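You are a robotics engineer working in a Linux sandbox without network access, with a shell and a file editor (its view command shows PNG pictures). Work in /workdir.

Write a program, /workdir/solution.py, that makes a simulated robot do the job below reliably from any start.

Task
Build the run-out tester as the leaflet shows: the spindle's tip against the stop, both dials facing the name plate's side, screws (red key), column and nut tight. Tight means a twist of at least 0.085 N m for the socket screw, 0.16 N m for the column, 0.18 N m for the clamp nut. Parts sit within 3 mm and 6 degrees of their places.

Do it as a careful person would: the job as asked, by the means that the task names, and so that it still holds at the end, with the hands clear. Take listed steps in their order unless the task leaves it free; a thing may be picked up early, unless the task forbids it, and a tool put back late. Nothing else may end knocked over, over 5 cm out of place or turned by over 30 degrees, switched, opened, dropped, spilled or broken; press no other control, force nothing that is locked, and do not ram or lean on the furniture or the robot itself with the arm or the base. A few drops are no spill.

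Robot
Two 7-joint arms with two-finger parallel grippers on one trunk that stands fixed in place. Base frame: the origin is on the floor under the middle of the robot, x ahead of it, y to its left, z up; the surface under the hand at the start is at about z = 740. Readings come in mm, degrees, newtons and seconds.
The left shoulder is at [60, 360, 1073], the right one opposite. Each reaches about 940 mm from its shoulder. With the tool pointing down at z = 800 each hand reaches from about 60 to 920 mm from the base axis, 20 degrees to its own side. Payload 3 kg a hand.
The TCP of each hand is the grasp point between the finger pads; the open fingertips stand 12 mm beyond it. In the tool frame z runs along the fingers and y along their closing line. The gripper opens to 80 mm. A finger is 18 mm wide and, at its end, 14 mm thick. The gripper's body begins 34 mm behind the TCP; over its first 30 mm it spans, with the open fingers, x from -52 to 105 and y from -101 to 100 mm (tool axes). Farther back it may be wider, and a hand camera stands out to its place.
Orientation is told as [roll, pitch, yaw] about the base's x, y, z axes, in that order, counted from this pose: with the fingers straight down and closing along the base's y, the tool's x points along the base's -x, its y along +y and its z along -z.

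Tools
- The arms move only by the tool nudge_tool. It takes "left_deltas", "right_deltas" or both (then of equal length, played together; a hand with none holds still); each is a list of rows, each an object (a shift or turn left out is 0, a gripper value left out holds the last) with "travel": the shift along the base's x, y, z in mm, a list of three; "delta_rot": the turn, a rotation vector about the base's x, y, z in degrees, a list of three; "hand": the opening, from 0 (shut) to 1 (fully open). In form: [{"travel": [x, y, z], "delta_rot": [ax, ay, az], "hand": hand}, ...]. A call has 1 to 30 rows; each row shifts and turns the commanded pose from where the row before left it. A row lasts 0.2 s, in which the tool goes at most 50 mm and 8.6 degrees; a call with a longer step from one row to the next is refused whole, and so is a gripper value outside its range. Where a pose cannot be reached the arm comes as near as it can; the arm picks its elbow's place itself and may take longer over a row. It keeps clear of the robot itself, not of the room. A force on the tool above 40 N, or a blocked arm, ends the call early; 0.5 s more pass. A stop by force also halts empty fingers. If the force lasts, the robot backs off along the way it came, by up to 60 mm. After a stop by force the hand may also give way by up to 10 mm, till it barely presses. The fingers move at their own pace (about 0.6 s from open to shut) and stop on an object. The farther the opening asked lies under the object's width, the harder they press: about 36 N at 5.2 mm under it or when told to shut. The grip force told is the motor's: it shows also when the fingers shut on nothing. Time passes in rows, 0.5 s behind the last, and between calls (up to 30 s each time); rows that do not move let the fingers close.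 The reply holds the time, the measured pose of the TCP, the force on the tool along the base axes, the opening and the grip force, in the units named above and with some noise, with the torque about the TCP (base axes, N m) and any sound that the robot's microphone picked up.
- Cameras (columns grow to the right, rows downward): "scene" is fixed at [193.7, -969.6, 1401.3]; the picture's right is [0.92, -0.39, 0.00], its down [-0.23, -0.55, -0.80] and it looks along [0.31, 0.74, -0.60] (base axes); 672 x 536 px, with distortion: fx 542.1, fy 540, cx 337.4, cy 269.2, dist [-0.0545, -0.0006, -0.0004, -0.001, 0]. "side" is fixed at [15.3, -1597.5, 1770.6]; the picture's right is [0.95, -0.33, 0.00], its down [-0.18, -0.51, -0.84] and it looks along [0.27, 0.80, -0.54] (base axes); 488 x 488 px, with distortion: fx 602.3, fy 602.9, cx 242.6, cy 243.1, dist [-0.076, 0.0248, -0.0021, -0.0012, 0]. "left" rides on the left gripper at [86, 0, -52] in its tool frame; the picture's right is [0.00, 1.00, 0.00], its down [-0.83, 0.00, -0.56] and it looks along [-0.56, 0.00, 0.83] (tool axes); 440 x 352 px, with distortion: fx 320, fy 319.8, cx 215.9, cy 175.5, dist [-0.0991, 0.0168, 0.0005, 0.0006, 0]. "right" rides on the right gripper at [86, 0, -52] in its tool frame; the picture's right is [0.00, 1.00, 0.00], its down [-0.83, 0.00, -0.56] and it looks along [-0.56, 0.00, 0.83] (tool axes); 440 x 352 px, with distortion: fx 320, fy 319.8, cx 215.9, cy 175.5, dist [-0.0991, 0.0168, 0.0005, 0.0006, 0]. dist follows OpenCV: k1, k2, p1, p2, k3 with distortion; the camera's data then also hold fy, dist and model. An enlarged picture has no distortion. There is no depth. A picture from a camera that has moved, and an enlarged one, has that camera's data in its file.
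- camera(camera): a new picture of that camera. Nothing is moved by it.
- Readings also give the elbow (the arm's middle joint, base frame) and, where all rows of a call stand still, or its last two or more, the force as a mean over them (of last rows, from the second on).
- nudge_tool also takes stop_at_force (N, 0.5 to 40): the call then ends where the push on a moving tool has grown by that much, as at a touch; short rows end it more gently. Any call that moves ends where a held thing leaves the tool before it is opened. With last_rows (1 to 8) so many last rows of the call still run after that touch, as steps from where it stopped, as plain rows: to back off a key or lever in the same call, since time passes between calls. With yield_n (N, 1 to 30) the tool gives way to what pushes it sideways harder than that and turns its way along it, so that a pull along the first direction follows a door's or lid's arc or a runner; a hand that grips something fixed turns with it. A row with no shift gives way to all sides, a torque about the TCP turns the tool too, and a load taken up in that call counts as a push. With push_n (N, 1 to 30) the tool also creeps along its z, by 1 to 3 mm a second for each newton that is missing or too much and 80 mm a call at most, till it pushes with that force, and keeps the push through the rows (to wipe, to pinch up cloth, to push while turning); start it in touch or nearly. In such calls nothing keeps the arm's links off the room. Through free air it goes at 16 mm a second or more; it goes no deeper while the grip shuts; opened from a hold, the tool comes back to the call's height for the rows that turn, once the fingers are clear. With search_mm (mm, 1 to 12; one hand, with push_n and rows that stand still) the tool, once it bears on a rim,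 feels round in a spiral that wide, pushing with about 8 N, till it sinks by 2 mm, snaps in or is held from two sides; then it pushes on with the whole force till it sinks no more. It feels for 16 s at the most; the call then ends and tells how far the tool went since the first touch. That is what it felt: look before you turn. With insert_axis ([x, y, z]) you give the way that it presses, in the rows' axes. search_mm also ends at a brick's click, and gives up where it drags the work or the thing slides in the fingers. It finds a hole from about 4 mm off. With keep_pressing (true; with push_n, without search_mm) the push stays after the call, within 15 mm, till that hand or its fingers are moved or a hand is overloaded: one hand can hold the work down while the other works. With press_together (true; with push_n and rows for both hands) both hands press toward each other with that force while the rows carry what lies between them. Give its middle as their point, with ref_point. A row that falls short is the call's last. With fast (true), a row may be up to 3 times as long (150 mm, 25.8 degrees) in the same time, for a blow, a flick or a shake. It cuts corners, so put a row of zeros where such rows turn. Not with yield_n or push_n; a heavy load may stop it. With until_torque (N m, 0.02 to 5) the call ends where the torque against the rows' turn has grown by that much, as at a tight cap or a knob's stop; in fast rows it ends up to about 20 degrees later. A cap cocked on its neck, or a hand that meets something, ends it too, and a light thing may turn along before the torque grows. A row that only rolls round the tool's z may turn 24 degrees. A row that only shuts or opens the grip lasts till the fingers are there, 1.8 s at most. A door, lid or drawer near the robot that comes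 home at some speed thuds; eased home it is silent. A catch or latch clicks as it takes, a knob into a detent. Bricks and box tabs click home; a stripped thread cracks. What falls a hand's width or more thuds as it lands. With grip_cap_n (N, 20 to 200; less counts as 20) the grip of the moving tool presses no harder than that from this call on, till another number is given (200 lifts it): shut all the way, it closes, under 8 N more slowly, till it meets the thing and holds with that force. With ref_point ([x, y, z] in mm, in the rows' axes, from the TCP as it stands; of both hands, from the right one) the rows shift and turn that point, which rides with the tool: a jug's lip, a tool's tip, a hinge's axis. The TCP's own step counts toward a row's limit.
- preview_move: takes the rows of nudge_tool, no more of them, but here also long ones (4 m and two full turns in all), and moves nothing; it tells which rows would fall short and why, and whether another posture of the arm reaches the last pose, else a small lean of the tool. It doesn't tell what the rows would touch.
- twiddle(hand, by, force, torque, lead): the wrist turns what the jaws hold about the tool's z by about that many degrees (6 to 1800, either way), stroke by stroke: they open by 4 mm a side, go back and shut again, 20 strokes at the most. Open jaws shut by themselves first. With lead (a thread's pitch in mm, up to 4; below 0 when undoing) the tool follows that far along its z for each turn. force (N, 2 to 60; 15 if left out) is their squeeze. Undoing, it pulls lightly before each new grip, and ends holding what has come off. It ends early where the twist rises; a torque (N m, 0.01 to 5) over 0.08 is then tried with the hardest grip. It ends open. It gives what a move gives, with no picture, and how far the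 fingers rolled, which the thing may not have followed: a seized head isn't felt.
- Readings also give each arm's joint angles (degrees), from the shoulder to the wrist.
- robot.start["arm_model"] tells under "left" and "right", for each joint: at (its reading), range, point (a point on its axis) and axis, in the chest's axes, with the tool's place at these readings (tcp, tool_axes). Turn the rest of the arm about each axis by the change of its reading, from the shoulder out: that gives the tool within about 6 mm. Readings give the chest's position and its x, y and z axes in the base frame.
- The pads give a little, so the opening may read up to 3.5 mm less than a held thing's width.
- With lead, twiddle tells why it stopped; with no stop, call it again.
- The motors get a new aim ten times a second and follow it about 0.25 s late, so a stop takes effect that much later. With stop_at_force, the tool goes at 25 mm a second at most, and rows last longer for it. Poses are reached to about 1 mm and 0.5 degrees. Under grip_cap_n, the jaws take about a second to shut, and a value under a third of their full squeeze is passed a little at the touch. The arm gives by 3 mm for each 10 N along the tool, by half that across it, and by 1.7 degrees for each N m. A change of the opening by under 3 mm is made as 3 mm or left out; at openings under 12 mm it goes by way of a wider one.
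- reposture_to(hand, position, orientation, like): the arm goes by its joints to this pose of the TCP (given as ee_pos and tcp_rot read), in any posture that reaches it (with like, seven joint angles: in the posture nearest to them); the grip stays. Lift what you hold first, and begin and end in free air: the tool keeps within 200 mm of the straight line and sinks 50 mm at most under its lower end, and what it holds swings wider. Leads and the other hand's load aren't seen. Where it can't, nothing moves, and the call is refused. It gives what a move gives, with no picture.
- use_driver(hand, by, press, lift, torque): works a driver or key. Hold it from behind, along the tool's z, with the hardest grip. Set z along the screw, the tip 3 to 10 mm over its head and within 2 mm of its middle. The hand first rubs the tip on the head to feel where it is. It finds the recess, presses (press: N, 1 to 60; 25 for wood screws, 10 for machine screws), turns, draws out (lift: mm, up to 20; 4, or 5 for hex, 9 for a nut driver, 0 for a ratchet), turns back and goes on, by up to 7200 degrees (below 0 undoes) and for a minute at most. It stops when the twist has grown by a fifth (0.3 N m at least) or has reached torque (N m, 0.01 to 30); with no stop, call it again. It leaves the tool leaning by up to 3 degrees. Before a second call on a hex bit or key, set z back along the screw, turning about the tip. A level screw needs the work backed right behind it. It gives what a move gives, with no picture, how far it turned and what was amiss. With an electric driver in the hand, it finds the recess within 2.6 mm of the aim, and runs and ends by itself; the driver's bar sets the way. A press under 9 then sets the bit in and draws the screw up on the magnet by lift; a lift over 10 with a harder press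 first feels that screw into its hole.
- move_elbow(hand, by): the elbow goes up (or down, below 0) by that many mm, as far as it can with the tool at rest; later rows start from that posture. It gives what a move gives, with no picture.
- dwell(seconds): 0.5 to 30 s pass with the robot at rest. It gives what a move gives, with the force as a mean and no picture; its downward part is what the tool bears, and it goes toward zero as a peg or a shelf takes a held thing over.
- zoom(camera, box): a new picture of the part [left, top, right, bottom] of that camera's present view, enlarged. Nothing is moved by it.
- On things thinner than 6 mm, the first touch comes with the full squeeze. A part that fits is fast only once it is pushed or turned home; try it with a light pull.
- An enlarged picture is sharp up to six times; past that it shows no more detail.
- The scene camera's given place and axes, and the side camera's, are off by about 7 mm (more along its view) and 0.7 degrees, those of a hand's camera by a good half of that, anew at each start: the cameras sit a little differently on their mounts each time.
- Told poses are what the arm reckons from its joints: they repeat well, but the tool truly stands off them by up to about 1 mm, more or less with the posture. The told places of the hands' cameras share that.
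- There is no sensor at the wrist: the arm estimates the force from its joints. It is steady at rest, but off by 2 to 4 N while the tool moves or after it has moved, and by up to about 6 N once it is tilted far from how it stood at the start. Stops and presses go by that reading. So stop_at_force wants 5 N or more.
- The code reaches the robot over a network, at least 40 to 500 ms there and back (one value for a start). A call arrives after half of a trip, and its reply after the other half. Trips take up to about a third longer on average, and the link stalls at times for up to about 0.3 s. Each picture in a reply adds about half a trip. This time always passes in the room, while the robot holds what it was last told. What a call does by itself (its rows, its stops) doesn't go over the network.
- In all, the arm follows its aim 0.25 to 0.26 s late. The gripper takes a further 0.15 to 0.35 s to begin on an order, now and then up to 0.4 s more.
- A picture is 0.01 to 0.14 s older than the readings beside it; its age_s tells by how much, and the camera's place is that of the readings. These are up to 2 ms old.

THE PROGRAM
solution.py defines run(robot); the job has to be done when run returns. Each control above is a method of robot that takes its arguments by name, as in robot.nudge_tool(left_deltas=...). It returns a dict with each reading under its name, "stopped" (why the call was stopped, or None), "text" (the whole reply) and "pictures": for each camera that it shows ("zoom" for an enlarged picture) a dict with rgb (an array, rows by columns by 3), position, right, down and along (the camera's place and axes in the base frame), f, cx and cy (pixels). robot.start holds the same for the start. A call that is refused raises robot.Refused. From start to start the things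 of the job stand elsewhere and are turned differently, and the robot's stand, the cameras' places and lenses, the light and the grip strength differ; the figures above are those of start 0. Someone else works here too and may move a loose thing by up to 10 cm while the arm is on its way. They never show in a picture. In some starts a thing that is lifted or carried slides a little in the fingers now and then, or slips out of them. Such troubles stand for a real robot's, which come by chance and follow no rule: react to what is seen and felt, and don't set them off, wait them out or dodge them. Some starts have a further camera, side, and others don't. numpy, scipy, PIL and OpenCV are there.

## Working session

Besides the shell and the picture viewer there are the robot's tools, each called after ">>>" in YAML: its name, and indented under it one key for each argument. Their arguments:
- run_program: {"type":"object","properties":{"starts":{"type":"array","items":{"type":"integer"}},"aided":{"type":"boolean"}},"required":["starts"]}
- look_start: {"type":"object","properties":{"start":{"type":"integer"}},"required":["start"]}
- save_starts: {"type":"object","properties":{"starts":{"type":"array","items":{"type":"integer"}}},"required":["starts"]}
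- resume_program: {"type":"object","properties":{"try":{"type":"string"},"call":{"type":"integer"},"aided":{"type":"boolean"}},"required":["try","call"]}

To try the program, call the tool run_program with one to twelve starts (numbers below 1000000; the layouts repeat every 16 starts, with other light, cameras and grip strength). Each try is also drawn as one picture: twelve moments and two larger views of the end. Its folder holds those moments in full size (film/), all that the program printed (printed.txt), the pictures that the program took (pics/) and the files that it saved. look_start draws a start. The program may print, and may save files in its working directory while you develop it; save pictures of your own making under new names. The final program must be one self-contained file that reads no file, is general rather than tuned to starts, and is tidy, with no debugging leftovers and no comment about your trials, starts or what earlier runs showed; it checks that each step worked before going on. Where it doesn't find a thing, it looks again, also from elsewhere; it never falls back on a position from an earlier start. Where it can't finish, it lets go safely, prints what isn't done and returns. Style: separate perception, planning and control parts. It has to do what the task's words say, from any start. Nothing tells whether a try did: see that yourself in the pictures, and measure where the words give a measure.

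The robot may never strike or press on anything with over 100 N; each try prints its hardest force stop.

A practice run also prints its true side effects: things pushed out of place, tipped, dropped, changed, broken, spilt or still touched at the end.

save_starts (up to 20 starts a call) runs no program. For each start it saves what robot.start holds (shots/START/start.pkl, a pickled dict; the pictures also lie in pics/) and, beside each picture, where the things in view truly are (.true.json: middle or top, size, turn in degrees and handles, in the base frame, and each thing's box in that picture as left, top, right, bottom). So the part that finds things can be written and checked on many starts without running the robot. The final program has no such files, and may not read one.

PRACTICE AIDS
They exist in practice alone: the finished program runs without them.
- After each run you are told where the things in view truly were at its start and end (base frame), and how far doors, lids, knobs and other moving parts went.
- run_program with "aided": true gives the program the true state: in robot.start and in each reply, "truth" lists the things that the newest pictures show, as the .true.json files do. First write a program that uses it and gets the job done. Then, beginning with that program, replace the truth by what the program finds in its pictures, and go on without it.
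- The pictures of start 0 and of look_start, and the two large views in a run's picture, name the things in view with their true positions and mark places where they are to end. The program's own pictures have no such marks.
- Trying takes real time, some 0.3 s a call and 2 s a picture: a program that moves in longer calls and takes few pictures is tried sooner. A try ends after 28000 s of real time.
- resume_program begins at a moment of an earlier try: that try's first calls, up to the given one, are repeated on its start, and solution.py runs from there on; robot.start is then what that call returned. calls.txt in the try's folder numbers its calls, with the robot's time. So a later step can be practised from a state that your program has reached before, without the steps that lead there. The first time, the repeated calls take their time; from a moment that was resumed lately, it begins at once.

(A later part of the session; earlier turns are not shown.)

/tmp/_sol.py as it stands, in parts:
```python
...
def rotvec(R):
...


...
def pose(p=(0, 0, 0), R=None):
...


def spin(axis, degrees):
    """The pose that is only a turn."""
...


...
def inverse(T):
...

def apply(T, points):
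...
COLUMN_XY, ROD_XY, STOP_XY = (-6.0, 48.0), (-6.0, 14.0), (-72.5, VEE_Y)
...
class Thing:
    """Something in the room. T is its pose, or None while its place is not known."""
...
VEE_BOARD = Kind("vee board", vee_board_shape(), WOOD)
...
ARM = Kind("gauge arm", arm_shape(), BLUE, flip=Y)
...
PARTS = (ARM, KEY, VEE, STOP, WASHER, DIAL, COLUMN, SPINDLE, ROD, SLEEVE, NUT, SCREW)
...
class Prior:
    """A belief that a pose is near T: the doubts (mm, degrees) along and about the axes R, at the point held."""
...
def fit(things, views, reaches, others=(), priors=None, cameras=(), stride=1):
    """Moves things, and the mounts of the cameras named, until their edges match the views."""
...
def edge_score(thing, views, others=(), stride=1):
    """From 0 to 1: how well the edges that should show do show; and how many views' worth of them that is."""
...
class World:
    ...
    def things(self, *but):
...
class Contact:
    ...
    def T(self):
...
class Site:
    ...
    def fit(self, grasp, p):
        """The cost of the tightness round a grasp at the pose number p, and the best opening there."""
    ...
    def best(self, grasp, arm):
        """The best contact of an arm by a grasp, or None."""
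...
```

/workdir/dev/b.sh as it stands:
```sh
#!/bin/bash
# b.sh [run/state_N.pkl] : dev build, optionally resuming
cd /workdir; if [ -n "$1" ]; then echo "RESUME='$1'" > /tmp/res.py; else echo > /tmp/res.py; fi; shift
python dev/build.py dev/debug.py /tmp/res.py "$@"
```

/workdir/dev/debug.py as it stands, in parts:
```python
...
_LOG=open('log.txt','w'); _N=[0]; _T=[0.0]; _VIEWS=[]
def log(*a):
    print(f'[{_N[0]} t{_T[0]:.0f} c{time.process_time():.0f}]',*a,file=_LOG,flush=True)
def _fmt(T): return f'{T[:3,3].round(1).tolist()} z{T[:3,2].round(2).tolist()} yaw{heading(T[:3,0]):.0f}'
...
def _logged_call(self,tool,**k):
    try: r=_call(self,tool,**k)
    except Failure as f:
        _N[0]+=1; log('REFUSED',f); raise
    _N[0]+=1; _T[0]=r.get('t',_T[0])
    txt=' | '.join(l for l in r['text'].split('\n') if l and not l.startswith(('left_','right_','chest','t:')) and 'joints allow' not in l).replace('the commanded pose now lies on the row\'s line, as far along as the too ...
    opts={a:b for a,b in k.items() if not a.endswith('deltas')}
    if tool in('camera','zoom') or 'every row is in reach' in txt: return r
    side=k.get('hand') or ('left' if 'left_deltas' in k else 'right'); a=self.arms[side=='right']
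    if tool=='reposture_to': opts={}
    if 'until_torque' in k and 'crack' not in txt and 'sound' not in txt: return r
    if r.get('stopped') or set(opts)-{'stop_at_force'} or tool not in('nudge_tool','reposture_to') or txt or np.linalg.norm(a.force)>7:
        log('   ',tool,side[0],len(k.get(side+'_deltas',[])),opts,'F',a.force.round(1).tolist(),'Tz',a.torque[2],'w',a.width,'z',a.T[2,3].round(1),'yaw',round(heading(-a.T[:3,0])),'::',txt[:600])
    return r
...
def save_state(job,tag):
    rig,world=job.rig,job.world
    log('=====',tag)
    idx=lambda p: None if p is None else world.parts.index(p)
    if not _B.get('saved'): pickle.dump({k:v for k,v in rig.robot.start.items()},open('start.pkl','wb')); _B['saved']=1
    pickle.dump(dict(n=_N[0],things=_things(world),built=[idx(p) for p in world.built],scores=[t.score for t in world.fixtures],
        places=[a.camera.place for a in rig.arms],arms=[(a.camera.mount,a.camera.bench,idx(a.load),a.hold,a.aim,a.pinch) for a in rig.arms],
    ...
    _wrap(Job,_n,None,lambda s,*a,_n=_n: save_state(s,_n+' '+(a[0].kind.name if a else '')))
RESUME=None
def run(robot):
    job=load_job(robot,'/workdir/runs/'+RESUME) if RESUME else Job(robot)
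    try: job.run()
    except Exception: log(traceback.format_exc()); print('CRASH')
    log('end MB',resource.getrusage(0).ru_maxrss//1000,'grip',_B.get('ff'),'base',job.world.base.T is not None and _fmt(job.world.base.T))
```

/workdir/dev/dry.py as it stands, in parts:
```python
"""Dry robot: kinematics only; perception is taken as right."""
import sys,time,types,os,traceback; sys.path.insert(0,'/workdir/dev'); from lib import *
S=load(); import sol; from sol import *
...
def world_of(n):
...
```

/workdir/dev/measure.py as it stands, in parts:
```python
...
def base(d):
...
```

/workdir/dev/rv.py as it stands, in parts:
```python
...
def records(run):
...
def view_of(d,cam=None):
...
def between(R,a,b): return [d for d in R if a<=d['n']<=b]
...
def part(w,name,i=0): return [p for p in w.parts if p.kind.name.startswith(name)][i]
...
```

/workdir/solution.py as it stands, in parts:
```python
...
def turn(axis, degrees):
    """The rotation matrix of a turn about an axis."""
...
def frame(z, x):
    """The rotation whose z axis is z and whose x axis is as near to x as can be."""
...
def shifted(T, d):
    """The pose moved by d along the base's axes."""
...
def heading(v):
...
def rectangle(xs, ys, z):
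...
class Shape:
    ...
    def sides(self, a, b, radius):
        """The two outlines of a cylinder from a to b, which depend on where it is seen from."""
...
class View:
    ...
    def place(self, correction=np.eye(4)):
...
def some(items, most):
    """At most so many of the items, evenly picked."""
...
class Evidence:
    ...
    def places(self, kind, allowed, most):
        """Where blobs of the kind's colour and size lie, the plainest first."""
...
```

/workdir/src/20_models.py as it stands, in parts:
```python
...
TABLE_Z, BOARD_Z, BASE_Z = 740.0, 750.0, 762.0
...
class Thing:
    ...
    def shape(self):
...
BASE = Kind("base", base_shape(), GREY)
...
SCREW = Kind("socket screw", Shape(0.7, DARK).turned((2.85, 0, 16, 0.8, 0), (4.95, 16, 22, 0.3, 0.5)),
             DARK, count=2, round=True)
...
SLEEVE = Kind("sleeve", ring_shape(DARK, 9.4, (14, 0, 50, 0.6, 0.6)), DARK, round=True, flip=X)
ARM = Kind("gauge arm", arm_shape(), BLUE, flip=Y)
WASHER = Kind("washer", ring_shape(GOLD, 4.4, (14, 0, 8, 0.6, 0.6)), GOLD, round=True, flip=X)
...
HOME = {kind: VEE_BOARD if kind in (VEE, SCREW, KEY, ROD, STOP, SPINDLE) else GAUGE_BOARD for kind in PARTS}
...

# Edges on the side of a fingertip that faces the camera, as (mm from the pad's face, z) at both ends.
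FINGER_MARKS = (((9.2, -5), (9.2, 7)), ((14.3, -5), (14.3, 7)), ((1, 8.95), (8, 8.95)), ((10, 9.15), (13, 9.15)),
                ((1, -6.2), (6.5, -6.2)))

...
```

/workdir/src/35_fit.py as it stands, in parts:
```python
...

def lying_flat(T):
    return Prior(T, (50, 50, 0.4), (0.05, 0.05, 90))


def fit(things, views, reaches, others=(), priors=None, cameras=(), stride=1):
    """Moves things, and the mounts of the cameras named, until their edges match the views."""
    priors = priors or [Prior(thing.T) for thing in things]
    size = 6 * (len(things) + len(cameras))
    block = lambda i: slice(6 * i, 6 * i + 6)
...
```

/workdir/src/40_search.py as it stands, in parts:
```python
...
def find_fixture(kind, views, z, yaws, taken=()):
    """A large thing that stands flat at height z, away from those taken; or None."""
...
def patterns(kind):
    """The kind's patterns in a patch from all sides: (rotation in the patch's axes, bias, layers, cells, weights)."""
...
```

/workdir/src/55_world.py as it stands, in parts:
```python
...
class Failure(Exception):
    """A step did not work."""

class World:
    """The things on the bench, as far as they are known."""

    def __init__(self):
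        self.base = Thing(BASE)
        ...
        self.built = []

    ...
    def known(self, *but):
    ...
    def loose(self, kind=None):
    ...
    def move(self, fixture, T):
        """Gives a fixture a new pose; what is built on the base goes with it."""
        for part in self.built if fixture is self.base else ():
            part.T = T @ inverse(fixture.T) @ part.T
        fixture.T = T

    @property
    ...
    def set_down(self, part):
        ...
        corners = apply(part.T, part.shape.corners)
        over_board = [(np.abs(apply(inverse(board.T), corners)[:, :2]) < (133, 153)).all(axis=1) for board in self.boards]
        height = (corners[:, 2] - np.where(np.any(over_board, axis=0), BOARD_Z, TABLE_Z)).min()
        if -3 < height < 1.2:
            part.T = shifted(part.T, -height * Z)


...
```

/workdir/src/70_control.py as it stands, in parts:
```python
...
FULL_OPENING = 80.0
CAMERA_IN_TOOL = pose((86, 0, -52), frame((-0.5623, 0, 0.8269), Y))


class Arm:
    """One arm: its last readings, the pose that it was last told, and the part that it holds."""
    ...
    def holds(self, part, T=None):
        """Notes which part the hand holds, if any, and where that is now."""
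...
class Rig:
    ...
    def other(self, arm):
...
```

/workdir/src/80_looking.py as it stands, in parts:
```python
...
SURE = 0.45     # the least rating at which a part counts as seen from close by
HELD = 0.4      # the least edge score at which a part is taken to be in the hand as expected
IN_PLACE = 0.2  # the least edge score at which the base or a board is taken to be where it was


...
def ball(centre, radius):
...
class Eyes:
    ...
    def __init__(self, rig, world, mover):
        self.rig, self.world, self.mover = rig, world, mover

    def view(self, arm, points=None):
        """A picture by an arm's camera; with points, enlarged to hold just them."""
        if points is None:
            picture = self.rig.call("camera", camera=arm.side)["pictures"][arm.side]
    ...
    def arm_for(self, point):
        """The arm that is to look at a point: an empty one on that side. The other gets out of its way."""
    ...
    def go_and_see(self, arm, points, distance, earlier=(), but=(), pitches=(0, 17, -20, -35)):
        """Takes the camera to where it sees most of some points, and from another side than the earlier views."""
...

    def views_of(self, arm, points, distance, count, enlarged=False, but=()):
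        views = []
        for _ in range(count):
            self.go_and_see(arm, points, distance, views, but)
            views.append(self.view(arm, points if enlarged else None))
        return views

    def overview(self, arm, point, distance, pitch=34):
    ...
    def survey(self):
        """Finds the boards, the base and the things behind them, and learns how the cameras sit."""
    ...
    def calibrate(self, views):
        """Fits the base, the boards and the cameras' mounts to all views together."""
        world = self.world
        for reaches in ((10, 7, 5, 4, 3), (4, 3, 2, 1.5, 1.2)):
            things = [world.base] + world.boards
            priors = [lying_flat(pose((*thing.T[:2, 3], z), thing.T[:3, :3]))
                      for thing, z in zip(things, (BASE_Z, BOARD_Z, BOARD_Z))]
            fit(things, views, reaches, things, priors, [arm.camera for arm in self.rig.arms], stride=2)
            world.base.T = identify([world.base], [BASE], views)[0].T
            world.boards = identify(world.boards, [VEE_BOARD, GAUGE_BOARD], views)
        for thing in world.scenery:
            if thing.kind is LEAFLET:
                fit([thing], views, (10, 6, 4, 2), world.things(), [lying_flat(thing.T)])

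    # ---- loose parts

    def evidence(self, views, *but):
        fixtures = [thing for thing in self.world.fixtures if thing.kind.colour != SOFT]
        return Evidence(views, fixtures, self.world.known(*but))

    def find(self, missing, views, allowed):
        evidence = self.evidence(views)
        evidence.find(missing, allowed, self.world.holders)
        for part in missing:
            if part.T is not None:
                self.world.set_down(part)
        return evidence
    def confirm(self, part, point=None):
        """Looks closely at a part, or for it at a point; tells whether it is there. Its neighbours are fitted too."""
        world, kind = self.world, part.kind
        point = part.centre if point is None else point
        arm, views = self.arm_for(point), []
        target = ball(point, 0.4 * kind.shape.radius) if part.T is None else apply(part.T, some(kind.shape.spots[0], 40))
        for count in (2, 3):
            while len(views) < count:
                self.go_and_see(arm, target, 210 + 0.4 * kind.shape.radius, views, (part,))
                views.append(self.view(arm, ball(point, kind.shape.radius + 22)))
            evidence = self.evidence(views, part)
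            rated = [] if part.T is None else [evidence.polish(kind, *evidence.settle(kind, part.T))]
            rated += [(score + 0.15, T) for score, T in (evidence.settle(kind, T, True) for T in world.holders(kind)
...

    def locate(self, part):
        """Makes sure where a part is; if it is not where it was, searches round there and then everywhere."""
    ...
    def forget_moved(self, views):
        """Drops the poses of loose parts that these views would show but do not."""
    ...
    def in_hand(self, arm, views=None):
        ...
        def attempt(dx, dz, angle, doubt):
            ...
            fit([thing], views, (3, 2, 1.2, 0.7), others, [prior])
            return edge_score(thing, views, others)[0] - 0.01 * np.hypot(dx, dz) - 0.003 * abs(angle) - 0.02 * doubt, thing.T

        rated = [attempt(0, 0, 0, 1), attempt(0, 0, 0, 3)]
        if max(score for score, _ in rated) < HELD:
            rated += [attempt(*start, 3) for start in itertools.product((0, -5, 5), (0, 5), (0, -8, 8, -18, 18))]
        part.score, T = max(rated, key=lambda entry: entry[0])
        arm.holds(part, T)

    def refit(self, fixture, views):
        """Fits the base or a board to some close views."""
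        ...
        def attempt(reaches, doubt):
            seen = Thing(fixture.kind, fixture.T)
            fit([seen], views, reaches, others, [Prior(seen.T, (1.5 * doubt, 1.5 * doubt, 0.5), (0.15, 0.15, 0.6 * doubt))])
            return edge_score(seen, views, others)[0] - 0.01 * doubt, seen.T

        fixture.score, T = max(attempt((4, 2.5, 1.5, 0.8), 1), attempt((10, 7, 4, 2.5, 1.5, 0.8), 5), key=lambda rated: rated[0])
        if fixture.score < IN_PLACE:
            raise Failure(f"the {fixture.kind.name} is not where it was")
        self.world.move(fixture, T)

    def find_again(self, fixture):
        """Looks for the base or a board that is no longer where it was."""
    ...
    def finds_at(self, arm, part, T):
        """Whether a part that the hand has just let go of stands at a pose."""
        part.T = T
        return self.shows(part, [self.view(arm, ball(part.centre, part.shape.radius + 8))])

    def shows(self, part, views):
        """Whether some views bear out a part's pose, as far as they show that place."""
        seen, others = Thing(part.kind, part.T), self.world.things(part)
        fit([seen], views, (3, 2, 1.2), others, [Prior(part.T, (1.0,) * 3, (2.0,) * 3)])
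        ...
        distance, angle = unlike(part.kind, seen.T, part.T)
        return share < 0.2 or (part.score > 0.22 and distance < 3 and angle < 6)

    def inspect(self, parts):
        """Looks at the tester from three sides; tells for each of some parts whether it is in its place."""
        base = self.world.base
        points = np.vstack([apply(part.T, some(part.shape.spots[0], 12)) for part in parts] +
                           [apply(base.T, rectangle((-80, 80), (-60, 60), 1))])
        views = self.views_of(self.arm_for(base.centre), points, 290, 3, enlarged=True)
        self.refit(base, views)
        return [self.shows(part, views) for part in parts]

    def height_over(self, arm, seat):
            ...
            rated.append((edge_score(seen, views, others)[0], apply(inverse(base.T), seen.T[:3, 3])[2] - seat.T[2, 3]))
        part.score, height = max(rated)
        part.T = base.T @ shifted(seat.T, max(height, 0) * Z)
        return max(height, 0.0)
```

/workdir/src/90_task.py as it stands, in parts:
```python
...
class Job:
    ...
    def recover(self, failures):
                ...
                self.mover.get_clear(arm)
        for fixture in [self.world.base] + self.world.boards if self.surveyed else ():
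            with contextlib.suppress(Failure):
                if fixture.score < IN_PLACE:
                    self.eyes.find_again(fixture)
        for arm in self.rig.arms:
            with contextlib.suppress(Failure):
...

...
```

View /workdir/runs/026_start6/film.png

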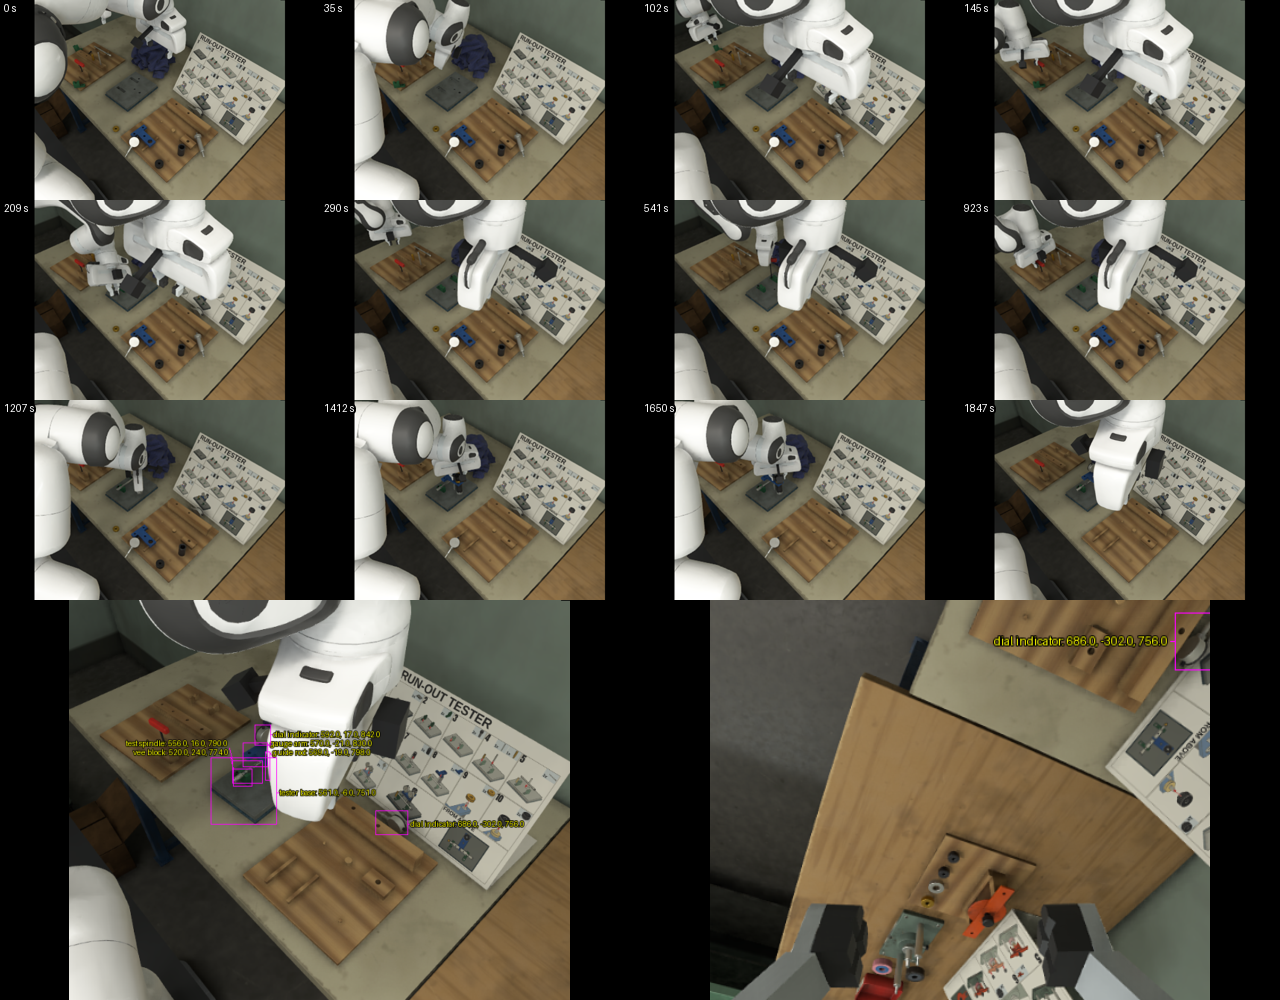

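```bash
cd /workdir && grep -h "shows" runs/026_*/log.txt | sed 's/^[^]]*] shows //; s/rate //' | sort | awk '{printf "%s; ",$0}' | fold -w 4000; echo; grep -h "height" runs/026_*/log.txt | sed 's/^[^]]*] height //' | awk '{printf "%s; ",$0}' | cut -c1-1500; echo;  grep -h "refit" runs/026_*/log.txt | awk '{print $5}' | sort -n | awk '{a[NR]=$1} END{print a[1],a[2],a[3],a[int(NR*.05)],a[int(NR*.5)],a[NR]}'
cat > /tmp/t.py <<'EOF'
import sys; sys.path.insert(0,'/workdir/dev'); from rv import *
A=records('026_start6')
for d in between(A,620,728):
    w=world_of(d); v=view_of(d); arm=part(w,'gauge arm')
    if np.linalg.norm(v.eye-w.base.centre)>260: continue
    nom=w.base.T@pose((*COLUMN_XY,62)); best=None
    for a in (-3,0,3):
      for tl in (2,5):
        t=Thing(ARM,nom@pose((0,-14,0))@spin(X,tl)@pose((0,14,0))@spin(Z,a)); fit([t],[v],(2,1.2,0.7),w.things(arm),[Prior(t.T,(0.7,0.7,0.5),(3,1,3),nom[:3,:3],nom[:3,3])])
        s=edge_score(t,[v],w.things(arm))
        if best is None or s[0]>best[0][0]: best=(s,t)
    s,t=best; D=inverse(nom)@t.T
    if s[1]>0.3: print(d['n'],np.round(s,2),D[:3,3].round(1),rotvec(D[:3,:3]).round(1),apply(D,(0,-70,6)).round(1))
EOF
python /tmp/t.py
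```

```text
clamp nut True 0.73 0.12; column True 0.64 0.26; dial True 0.61 0.39; end stop True 0.67 0.96; gauge arm True 0.30 0.04; guide rod True 0.58 0.58; key True 0.60 0.20; key True 0.65 0.27; key True 0.70 0.44; key True 0.70 0.87; key True 0.71 0.13; key True 0.72 0.32; key True 0.73 0.45; key True 0.74 0.67; sleeve True 0.65 0.31; socket screw False 0.18 -0.52; socket screw False 0.19 -0.29; socket screw True 0.00 0.00; socket screw True 0.30 -0.50; socket screw True 0.51 0.42; socket screw True 0.63 0.37; socket screw True 0.64 0.32; socket screw True 0.65 0.01; socket screw True 0.72 0.32; spindle True 0.59 0.19; vee block True 0.56 0.35; vee block True 0.57 0.47; vee block True 0.60 0.81; vee block True 0.61 0.71; vee block True 0.65 0.51; vee block True 0.71 0.96; vee block True 0.72 0.51; vee block True 0.73 0.23; vee block True 0.81 0.34; vee block True 0.83 0.71; washer True 0.78 -0.22; 
7.66 0.18; 3.17 0.14; 3.52 0.17; 4.68 0.17; 0.0 0.15; 8.85 0.22; 4.46 0.18; 4.25 0.15; 3.69 0.15; 3.7 0.22; 4.37 0.23; 3.26 0.31; 0.0 0.23; 4.96 0.18; 4.48 0.13; 4.05 0.13; 2.18 0.21; 3.58 0.20; 0.0 0.17; 2.42 0.17; 0.12 0.13; 3.91 0.20; 0.1 0.17; 0.0 0.13; 3.87 0.17; 0.0 0.19; 0.0 0.21; 3.37 0.20; 7.17 0.13; 0.0 0.18; 3.52 0.23; 3.65 0.14; 4.32 0.18; 3.38 0.27; 3.74 0.26; 0.31 0.15; 6.73 0.18; 7.95 0.14; 2.7 0.14; 3.96 0.13; 8.53 0.17; 0.0 0.14; 4.5 0.14; 2.83 0.20; 0.0 0.19; 0.0 0.19; 0.0 0.18; 7.42 0.13; 4.35 0.54; 2.14 0.53; 1.47 0.59; 1.02 0.52; 3.45 0.20; 3.29 0.18; 6.68 0.17; 2.68 0.24; 3.9 0.15; 0.0 0.20; 0.0 0.17; 0.0 0.19; 7.13 0.21; 4.27 0.19; 0.73 0.25; 2.3 0.16; 4.43 0.15; 6.1 0.17; 4.02 0.15; 4.37 0.20; 0.05 0.15; 9.58 0.14; 0.94 0.21; 1.25 0.22; 3.17 0.20; 6.61 0.21; 0.54 0.22; 3.92 0.14; 0.0 0.19; 0.0 0.18; 6.58 0.19; 4.43 0.17; 0.0 0.18; 0.0 0.17; 0.23 0.19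; 4.21 0.24; 3.67 0.22; 1.16 0.21; 0.0 0.14; 0.0 0.18; 3.02 0.39; 3.04 0.18; 4.28 0.17; 0.0 0.17; 3.43 0.19; 2.26 0.16; 6.28 0.23; 0.0 0.17; 3.71 0.17; 0.0 0.15; 0.56 0.14; 4.42 0.23; 4.38 0.43; 2.33 0.46; 1.14 0.50; 1.25 0.55; 4.41 0.42; 2.81 0.40; 3.2 0.52; 1.55 0.45; 1.44 0.52; 6.43 0.49; 1.1 0.47; 8.01 0.65; 1.13 0.61; 

0.33 0.36 0.37 0.41 0.54 0.74
620 [0.64 0.86] [ 0.7 -0.3  1.6] [7.4 0.  0.3] [  1.1 -70.5  -1.4]
641 [0.58 0.42] [ 0.7 -0.8  1.8] [6.8 0.4 0.4] [  1.2 -71.1  -0.5]
642 [0.62 0.33] [ 0.7 -0.8  1.9] [ 6.3 -0.1  0.3] [  1.1 -71.    0.3]
649 [0.78 0.37] [0.5 0.1 1.8] [ 7.8  0.1 -0.7] [ -0.4 -70.1  -1.8]
667 [0.58 0.4 ] [-0.4  0.   1.2] [ 8.4  1.1 -1.4] [ -2.1 -70.1  -3. ]
677 [0.59 0.55] [ 0.1 -0.3  1.2] [ 7.1 -0.2 -0.6] [ -0.7 -70.5  -1.5]
678 [0.63 0.34] [ 0.1 -0.4  1.2] [ 6.7 -0.3 -0.4] [ -0.5 -70.6  -0.9]
712 [0.69 0.7 ] [ 0.8 -0.1  1.6] [ 6.7 -2.1 -0.6] [  0.  -70.3  -0.6]
727 [0.52 0.83] [ 1.  -1.4  1.2] [ 7.5  0.1 -0.2] [  0.7 -71.5  -2. ]
728 [0.6  0.51] [ 0.9 -1.4  1.3] [ 7.1  0.4 -0.3] [  0.5 -71.6  -1.4]
```

```bash
cd /workdir
cat > /tmp/e.py <<'EOF'
import sys; sys.path.insert(0,'/workdir/dev'); from edit import sub
sub('src/70_control.py',('''CAMERA_IN_TOOL = pose((86, 0, -52), frame((-0.5623, 0, 0.8269), Y))
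''',''))
sub('src/20_models.py',('''

# Edges on the side of a fingertip''','''
CAMERA_IN_TOOL = pose((86, 0, -52), frame((-0.5623, 0, 0.8269), Y))

# Edges on the side of a fingertip'''))
sub('src/35_fit.py',('''def lying_flat(T):
    return Prior(T, (50, 50, 0.4), (0.05, 0.05, 90))
''','''def lying_flat(T):
    return Prior(T, (50, 50, 0.4), (0.05, 0.05, 90))


def levelled(fixture):
    """The pose of the base or a board, without the lean and the lift that fitting has given it."""
    return pose((*fixture.T[:2, 3], BASE_Z if fixture.kind is BASE else BOARD_Z), turn(Z, heading(fixture.T[:3, 0])))
'''))
sub('src/55_world.py',('''        """Gives a fixture a new pose; what is built on the base goes with it."""
        for part in self.built if fixture is self.base else ():
            part.T = T @ inverse(fixture.T) @ part.T
        fixture.T = T
''','''        """Gives a fixture a new pose; what is built on the base, or lies on a board, goes with it."""
        riders = self.built if fixture is self.base else \\
            [part for part in self.known(*self.built) if over(fixture, part.centre) and part.centre[2] < BOARD_Z + 58]
        for part in riders:
            part.T = T @ inverse(fixture.T) @ part.T
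        fixture.T = T
'''),('''        over_board = [(np.abs(apply(inverse(board.T), corners)[:, :2]) < (133, 153)).all(axis=1) for board in self.boards]
        height = (corners[:, 2] - np.where(np.any(over_board, axis=0), BOARD_Z, TABLE_Z)).min()
        if -3 < height < 1.2:
            part.T = shifted(part.T, -height * Z)
''','''        height = (corners[:, 2] - self.floor(corners)).min()
        if -3 < height < 1.2:
            part.T = shifted(part.T, -height * Z)

    def floor(self, points):
        """The height of the bench, the board or the base under each point."""
        return np.select([over(fixture, points) for fixture in [self.base] + self.boards], [BASE_Z, BOARD_Z, BOARD_Z], TABLE_Z)
'''),('''class World:
''','''def over(fixture, points):
    """Which points lie over the base or a board."""
    half = (98, 73) if fixture.kind is BASE else (133, 153)
    return (np.abs(apply(inverse(fixture.T), points)[..., :2]) < half).all(axis=-1)


class World:
'''))
sub('src/80_looking.py',
('''IN_PLACE = 0.2  # the least edge score at which the base or a board is taken to be where it was
''','''IN_PLACE = 0.25  # the least edge score at which the base or a board is taken to be where it was
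'''),
('''HELD = 0.4      # the least edge score at which a part is taken to be in the hand as expected
''','''SHOWN = 0.38    # the least edge score at which a part is taken to be just where it is expected
'''),
('''        self.rig, self.world, self.mover = rig, world, mover

    def view''','''        self.rig, self.world, self.mover = rig, world, mover
        self.strays = []            # the base and the boards, if they have been seen to have left their places
        self.doubts = Counter()     # how often a doubtful sighting of a part has been acted on

    def view'''),
('''            priors = [lying_flat(pose((*thing.T[:2, 3], z), thing.T[:3, :3]))
                      for thing, z in zip(things, (BASE_Z, BOARD_Z, BOARD_Z))]
''','''            priors = [lying_flat(levelled(thing)) for thing in things]
'''),
('''        point = part.centre if point is None else point
        arm, views = self.arm_for(point), []
        target = ball(point, 0.4 * kind.shape.radius) if part.T is None else apply(part.T, some(kind.shape.spots[0], 40))
        for count in (2, 3):
            while len(views) < count:
                self.go_and_see(arm, target, 210 + 0.4 * kind.shape.radius, views, (part,))
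''','''        point = part.centre if point is None else point
        arm, views = self.arm_for(point), []
        target = ball(point, 0.4 * kind.shape.radius) if part.T is None else apply(part.T, some(kind.shape.spots[0], 40))
        for count in (2, 3):
            while len(views) < count:
                self.go_and_see(arm, target, 210 + 0.4 * kind.shape.radius, views, (part,))
                if not views:
                    self.track([self.view(arm)])
'''),
('''        world = self.world
        if part.T is not None and self.confirm(part):
            return
        spots = [] if part.T is None else [(np.array([*part.centre[:2], BOARD_Z]), 340)]
        part.T, looked_at = None, []
        fixtures = sorted(world.boards + [world.base], key=lambda thing: (thing.kind is not HOME[part.kind], thing.kind is not BASE))
        for thing in fixtures:
            spots += [(thing.T[:3, 3], 380)] + [(p, 270) for p in apply(thing.T, rectangle((-95, 95), (-100, 100), 0))]
        for centre, distance in spots:
            with contextlib.suppress(Failure):
                views = self.views_of(self.arm_for(centre), centre + rectangle((-60, 60), (-60, 60), 25), distance, 3)
                self.forget_moved(views)
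                missing = [part] + [other for other in world.loose() if other.T is None and other is not part]
                evidence = self.find(missing, views, world.on_bench)
                if part.T is not None and self.confirm(part):
                    return
                part.T = None
                for point in evidence.places(part.kind, world.on_bench, 3):
                    if all(np.linalg.norm(point - other) > 15 for other in looked_at):
                        looked_at.append(point)
                        if self.confirm(part, point):
                            return
        raise Failure(f"the {part.kind.name} was not found")
''','''        world, doubtful, looked_at = self.world, [], []
        sure = SURE + 0.13 * (part.kind is SCREW)       # any dark gap looks somewhat like a screw

        def seen(point=None):
            if self.confirm(part, point):
                if part.score >= sure:
                    return True
                doubtful.append((part.score, part.T))
            part.T = None
            return False

        spots = [] if part.T is None else [(np.array([*part.centre[:2], BOARD_Z]), 340)]
        if part.T is not None and seen():
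            return
        self.find_strays()
        fixtures = sorted(world.boards + [world.base], key=lambda thing: (thing.kind is not HOME[part.kind], thing.kind is not BASE))
        corners = [[(p, 270) for p in apply(thing.T, rectangle((-95, 95), (-100, 100), 0))] for thing in fixtures]
        spots += [(fixtures[0].T[:3, 3], 380), *corners[0], *((thing.T[:3, 3], 380) for thing in fixtures[1:]), *corners[1], *corners[2]]
        for count, (centre, distance) in enumerate(spots):
            if doubtful and count >= 2 + 4 * self.doubts[part]:
                break
            with contextlib.suppress(Failure):
                views = self.views_of(self.arm_for(centre), centre + rectangle((-60, 60), (-60, 60), 25), distance, 3)
                self.track(views)
                self.forget_moved(views)
                missing = [part] + [other for other in world.loose() if other.T is None and other is not part]
                evidence = self.find(missing, views, world.on_bench)
                if part.T is not None and seen():
                    return
                for point in evidence.places(part.kind, world.on_bench, 3):
                    if all(np.linalg.norm(point - other) > 15 for other in looked_at):
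                        looked_at.append(point)
                        if seen(point):
                            return
        if not doubtful:
            raise Failure(f"the {part.kind.name} was not found")
        part.score, part.T = max(doubtful, key=lambda rated: rated[0])
        self.doubts[part] += 1
'''),
('''            return edge_score(thing, views, others)[0] - 0.01 * np.hypot(dx, dz) - 0.003 * abs(angle) - 0.02 * doubt, thing.T

        rated = [attempt(0, 0, 0, 1), attempt(0, 0, 0, 3)]
        if max(score for score, _ in rated) < HELD:
            rated += [attempt(*start, 3) for start in itertools.product((0, -5, 5), (0, 5), (0, -8, 8, -18, 18))]
        part.score, T = max(rated, key=lambda entry: entry[0])
        arm.holds(part, T)
''','''            score, share = edge_score(thing, views, others)
            moved = np.linalg.norm(apply(thing.T @ inverse(part.T), arm.T[:3, 3]) - arm.T[:3, 3])
            return score * min(1.0, share / 0.3) - 0.015 * moved - 0.003 * abs(angle) - 0.02 * doubt, thing.T

        rated = [attempt(0, 0, 0, 1), attempt(0, 0, 0, 3)]
        if max(score for score, _ in rated) < SHOWN:
            rated += [attempt(*start, 3) for start in itertools.product((0, -5, 5), (0, 5), (0, -8, 8, -18, 18))]
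        part.score, T = max(rated, key=lambda entry: entry[0])
        if part.score > SHOWN - 0.08:
            arm.holds(part, T)
'''),
('''            fit([seen], views, reaches, others, [Prior(seen.T, (1.5 * doubt, 1.5 * doubt, 0.5), (0.15, 0.15, 0.6 * doubt))])
            return edge_score(seen, views, others)[0] - 0.01 * doubt, seen.T

        fixture.score, T = max(attempt((4, 2.5, 1.5, 0.8), 1), attempt((10, 7, 4, 2.5, 1.5, 0.8), 5), key=lambda rated: rated[0])
        if fixture.score < IN_PLACE:
            raise Failure(f"the {fixture.kind.name} is not where it was")
        self.world.move(fixture, T)
''','''            prior = Prior(levelled(fixture), (1.5 * doubt, 1.5 * doubt, 0.5), (0.15, 0.15, 0.6 * doubt))
            fit([seen], views, reaches, others, [prior])
            return edge_score(seen, views, others)[0] - 0.01 * doubt, seen.T

        fixture.score, T = max(attempt((4, 2.5, 1.5, 0.8), 1), attempt((10, 7, 4, 2.5, 1.5, 0.8), 5), key=lambda rated: rated[0])
        self.strays = [thing for thing in self.strays if thing is not fixture] + [fixture] * int(fixture.score < IN_PLACE)
        if fixture in self.strays:
            raise Failure(f"the {fixture.kind.name} is not where it was")
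        self.world.move(fixture, T)

    def track(self, views):
        """Follows the base and the boards, as far as some wide views show them."""
        for fixture in [self.world.base] + self.world.boards:
            with contextlib.suppress(Failure):
                if edge_score(fixture, views, self.world.things(fixture))[1] > 0.35 * len(views):
                    self.refit(fixture, views)

    def find_strays(self):
        for fixture in self.strays:
            with contextlib.suppress(Failure):
                self.find_again(fixture)
'''),
('''        """Whether a part that the hand has just let go of stands at a pose."""
        part.T = T
        return self.shows(part, [self.view(arm, ball(part.centre, part.shape.radius + 8))])

    def shows(self, part, views):
        """Whether some views bear out a part's pose, as far as they show that place."""
''','''        """Whether a part that the hand has just let go of stands at a pose; in doubt it is looked at from other sides."""
        part.T = T
        return self.shows(part, [self.view(arm, ball(part.centre, part.shape.radius + 8))]) or self.inspect([part])[0]

    def shows(self, part, views):
        """Whether some views bear out a part's pose; None if they do not show that place."""
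'''),
('''        return share < 0.2 or (part.score > 0.22 and distance < 3 and angle < 6)

    def inspect(self, parts):
        """Looks at the tester from three sides; tells for each of some parts whether it is in its place."""
        base = self.world.base
        points = np.vstack([apply(part.T, some(part.shape.spots[0], 12)) for part in parts] +
                           [apply(base.T, rectangle((-80, 80), (-60, 60), 1))])
        views = self.views_of(self.arm_for(base.centre), points, 290, 3, enlarged=True)
        self.refit(base, views)
        return [self.shows(part, views) for part in parts]
''','''        return None if share < 0.2 else bool(part.score > SHOWN and distance < 3 and angle < 6)

    def inspect(self, parts):
        """Looks at some parts from three sides; tells for each that it is in its place unless that is seen not to be so."""
        points = np.vstack([apply(part.T, some(part.shape.spots[0], 12)) for part in parts])
        centre, radius = points.mean(0), np.linalg.norm(points - points.mean(0), axis=1).max()
        arm, wide, close = self.arm_for(centre), [], []
        for _ in range(3):
            self.go_and_see(arm, points, 210 + 0.7 * radius, wide, parts)
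            wide.append(self.view(arm))
            close.append(self.view(arm, ball(centre, radius + 10)))
        self.track(wide)
        return [self.shows(part, close) is not False for part in parts]
'''),
('''        part.score, height = max(rated)
        part.T =''','''        part.score, height = max(rated)
        if part.score < SHOWN - 0.05:
            raise Failure(f"the {part.kind.name} is not on its thread")
        part.T ='''),
('''    def views_of(self, arm, points, distance, count, enlarged=False, but=()):
        views = []
        for _ in range(count):
            self.go_and_see(arm, points, distance, views, but)
            views.append(self.view(arm, points if enlarged else None))
        return views
''','''    def views_of(self, arm, points, distance, count):
        views = []
        for _ in range(count):
            self.go_and_see(arm, points, distance, views)
            views.append(self.view(arm))
        return views
'''))
sub('src/90_task.py',('''        for fixture in [self.world.base] + self.world.boards if self.surveyed else ():
            with contextlib.suppress(Failure):
                if fixture.score < IN_PLACE:
                    self.eyes.find_again(fixture)
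''','''        self.eyes.find_strays()
'''))
sub('dev/debug.py',("""def log(*a):
    print(f'[{_N[0]} t{_T[0]:.0f} c{time.process_time():.0f}]',*a,file=_LOG,flush=True)""","""_W0=time.time(); LIMIT=2600
class Abort(BaseException): pass
def log(*a):
    print(f'[{_N[0]} t{_T[0]:.0f} c{time.process_time():.0f}]',*a,file=_LOG,flush=True)"""),
("    _N[0]+=1; _T[0]=r.get('t',_T[0])\n","    _N[0]+=1; _T[0]=r.get('t',_T[0])\n    if _T[0]>LIMIT: raise Abort\n"),
("    log('=====',tag)","    log('=====',tag,f'{(time.time()-_W0)/60:.0f}min')"),
("    try: job.run()\n","    try: main(job)\n    except Abort: print('ABORTED')\n"),
("RESUME=None\n","RESUME=None\ndef main(job): job.run()\n"))
EOF
python /tmp/e.py && cat > dev/x_all.py <<'EOF'
def main(job):
    job.survey(); save_state(job,'surveyed')
    for part in sorted(job.world.parts,key=lambda p:(p.T is None,HOME[p.kind].name)):
        try: job.eyes.locate(part)
        except Failure as f: print(f)
    save_state(job,'located')
LIMIT=700
EOF
dev/b.sh "" dev/x_all.py; python -m pyflakes solution.py 2>/dev/null | head; free -m
```

```text
3126 lines
               total        used        free      shared  buff/cache   available
Mem:            3984         354        3558          13         300        3630
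Swap:              0           0           0
```

```bash
cd /workdir && sed -n 96,122p src/40_search.py; grep -h "survey" runs/026_*/log.txt | grep -o "MB.*"; python - <<'EOF'
import resource,sys
r=lambda: resource.getrusage(0).ru_maxrss//1000
import numpy,cv2,scipy.spatial; print(r())
sys.path.insert(0,'/workdir/dev'); from rv import *; print(r())
R=between(records('026_start6'),0,12); views=[view_of(d) for d in R[:4]]; print(r())
b=find_fixture(VEE_BOARD, views, BOARD_Z, np.arange(0, 180, 2.5), []); print(r())
for k in PARTS: patterns(k)
print(r())
EOF
```

```text
def ground_layers(views, z, res):
    """The views redrawn on a level over the whole bench and blended, with the pose of the middle cell."""
    T = pose((600, 0, z))
    patches = [Patch(view, view.colours(), view.silhouette(view.hands, 14), T, res, (int(750 / res), int(1000 / res)))
               for view in views]
    weights = [patch.valid * np.float32(view.scale(T[:3, 3]) ** 2) for patch, view in zip(patches, views)]
    return (sum(p.layers * w for p, w in zip(patches, weights)) + 0.25e-6) / (sum(weights) + 1e-6), T


def find_fixture(kind, views, z, yaws, taken=()):
    """A large thing that stands flat at height z, away from those taken; or None."""
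    res, reach = 4.0, np.array([110, 170])
    layers, middle = ground_layers(views, z, res)
    looks = Looks(kind, 2000 * Z, 12.0, ceiling=50 if kind is LEAFLET else 15)
    x, y = np.meshgrid(*(middle[i, 3] + res * np.arange(-n, n + 1) for i, n in enumerate(reach)))
    free = np.all([np.hypot(x - other.T[0, 3], y - other.T[1, 3]) > 150 for other in taken], axis=0)
    slide, rough = sliding(layers, reach), []
    for yaw in yaws:
        R = turn(Z, yaw)
        scores = free * slide(*looks.cells(lambda p: (p @ R.T)[:, :2] / res), looks.weights)
        k = np.unravel_index(scores.argmax(), scores.shape)
        rough.append((scores[k], pose((x[k], y[k], z), R)))
    things = [Thing(kind, T, score) for score, T in distinct(rough, kind, 3, 25, 20) if score > 0.5]
    for thing in things:
        fit([thing], views, (14, 9, 6), taken, [lying_flat(thing.T)], stride=2)
        thing.score += np.mean([m.residuals(thing.T)[1].mean() for m in (Matches(view, thing, 5, taken) for view in views)
                                if m.count >= 20] or [0])
MB 465
MB 527
MB 465
MB 464
MB 493
78
96
130
230
257
```

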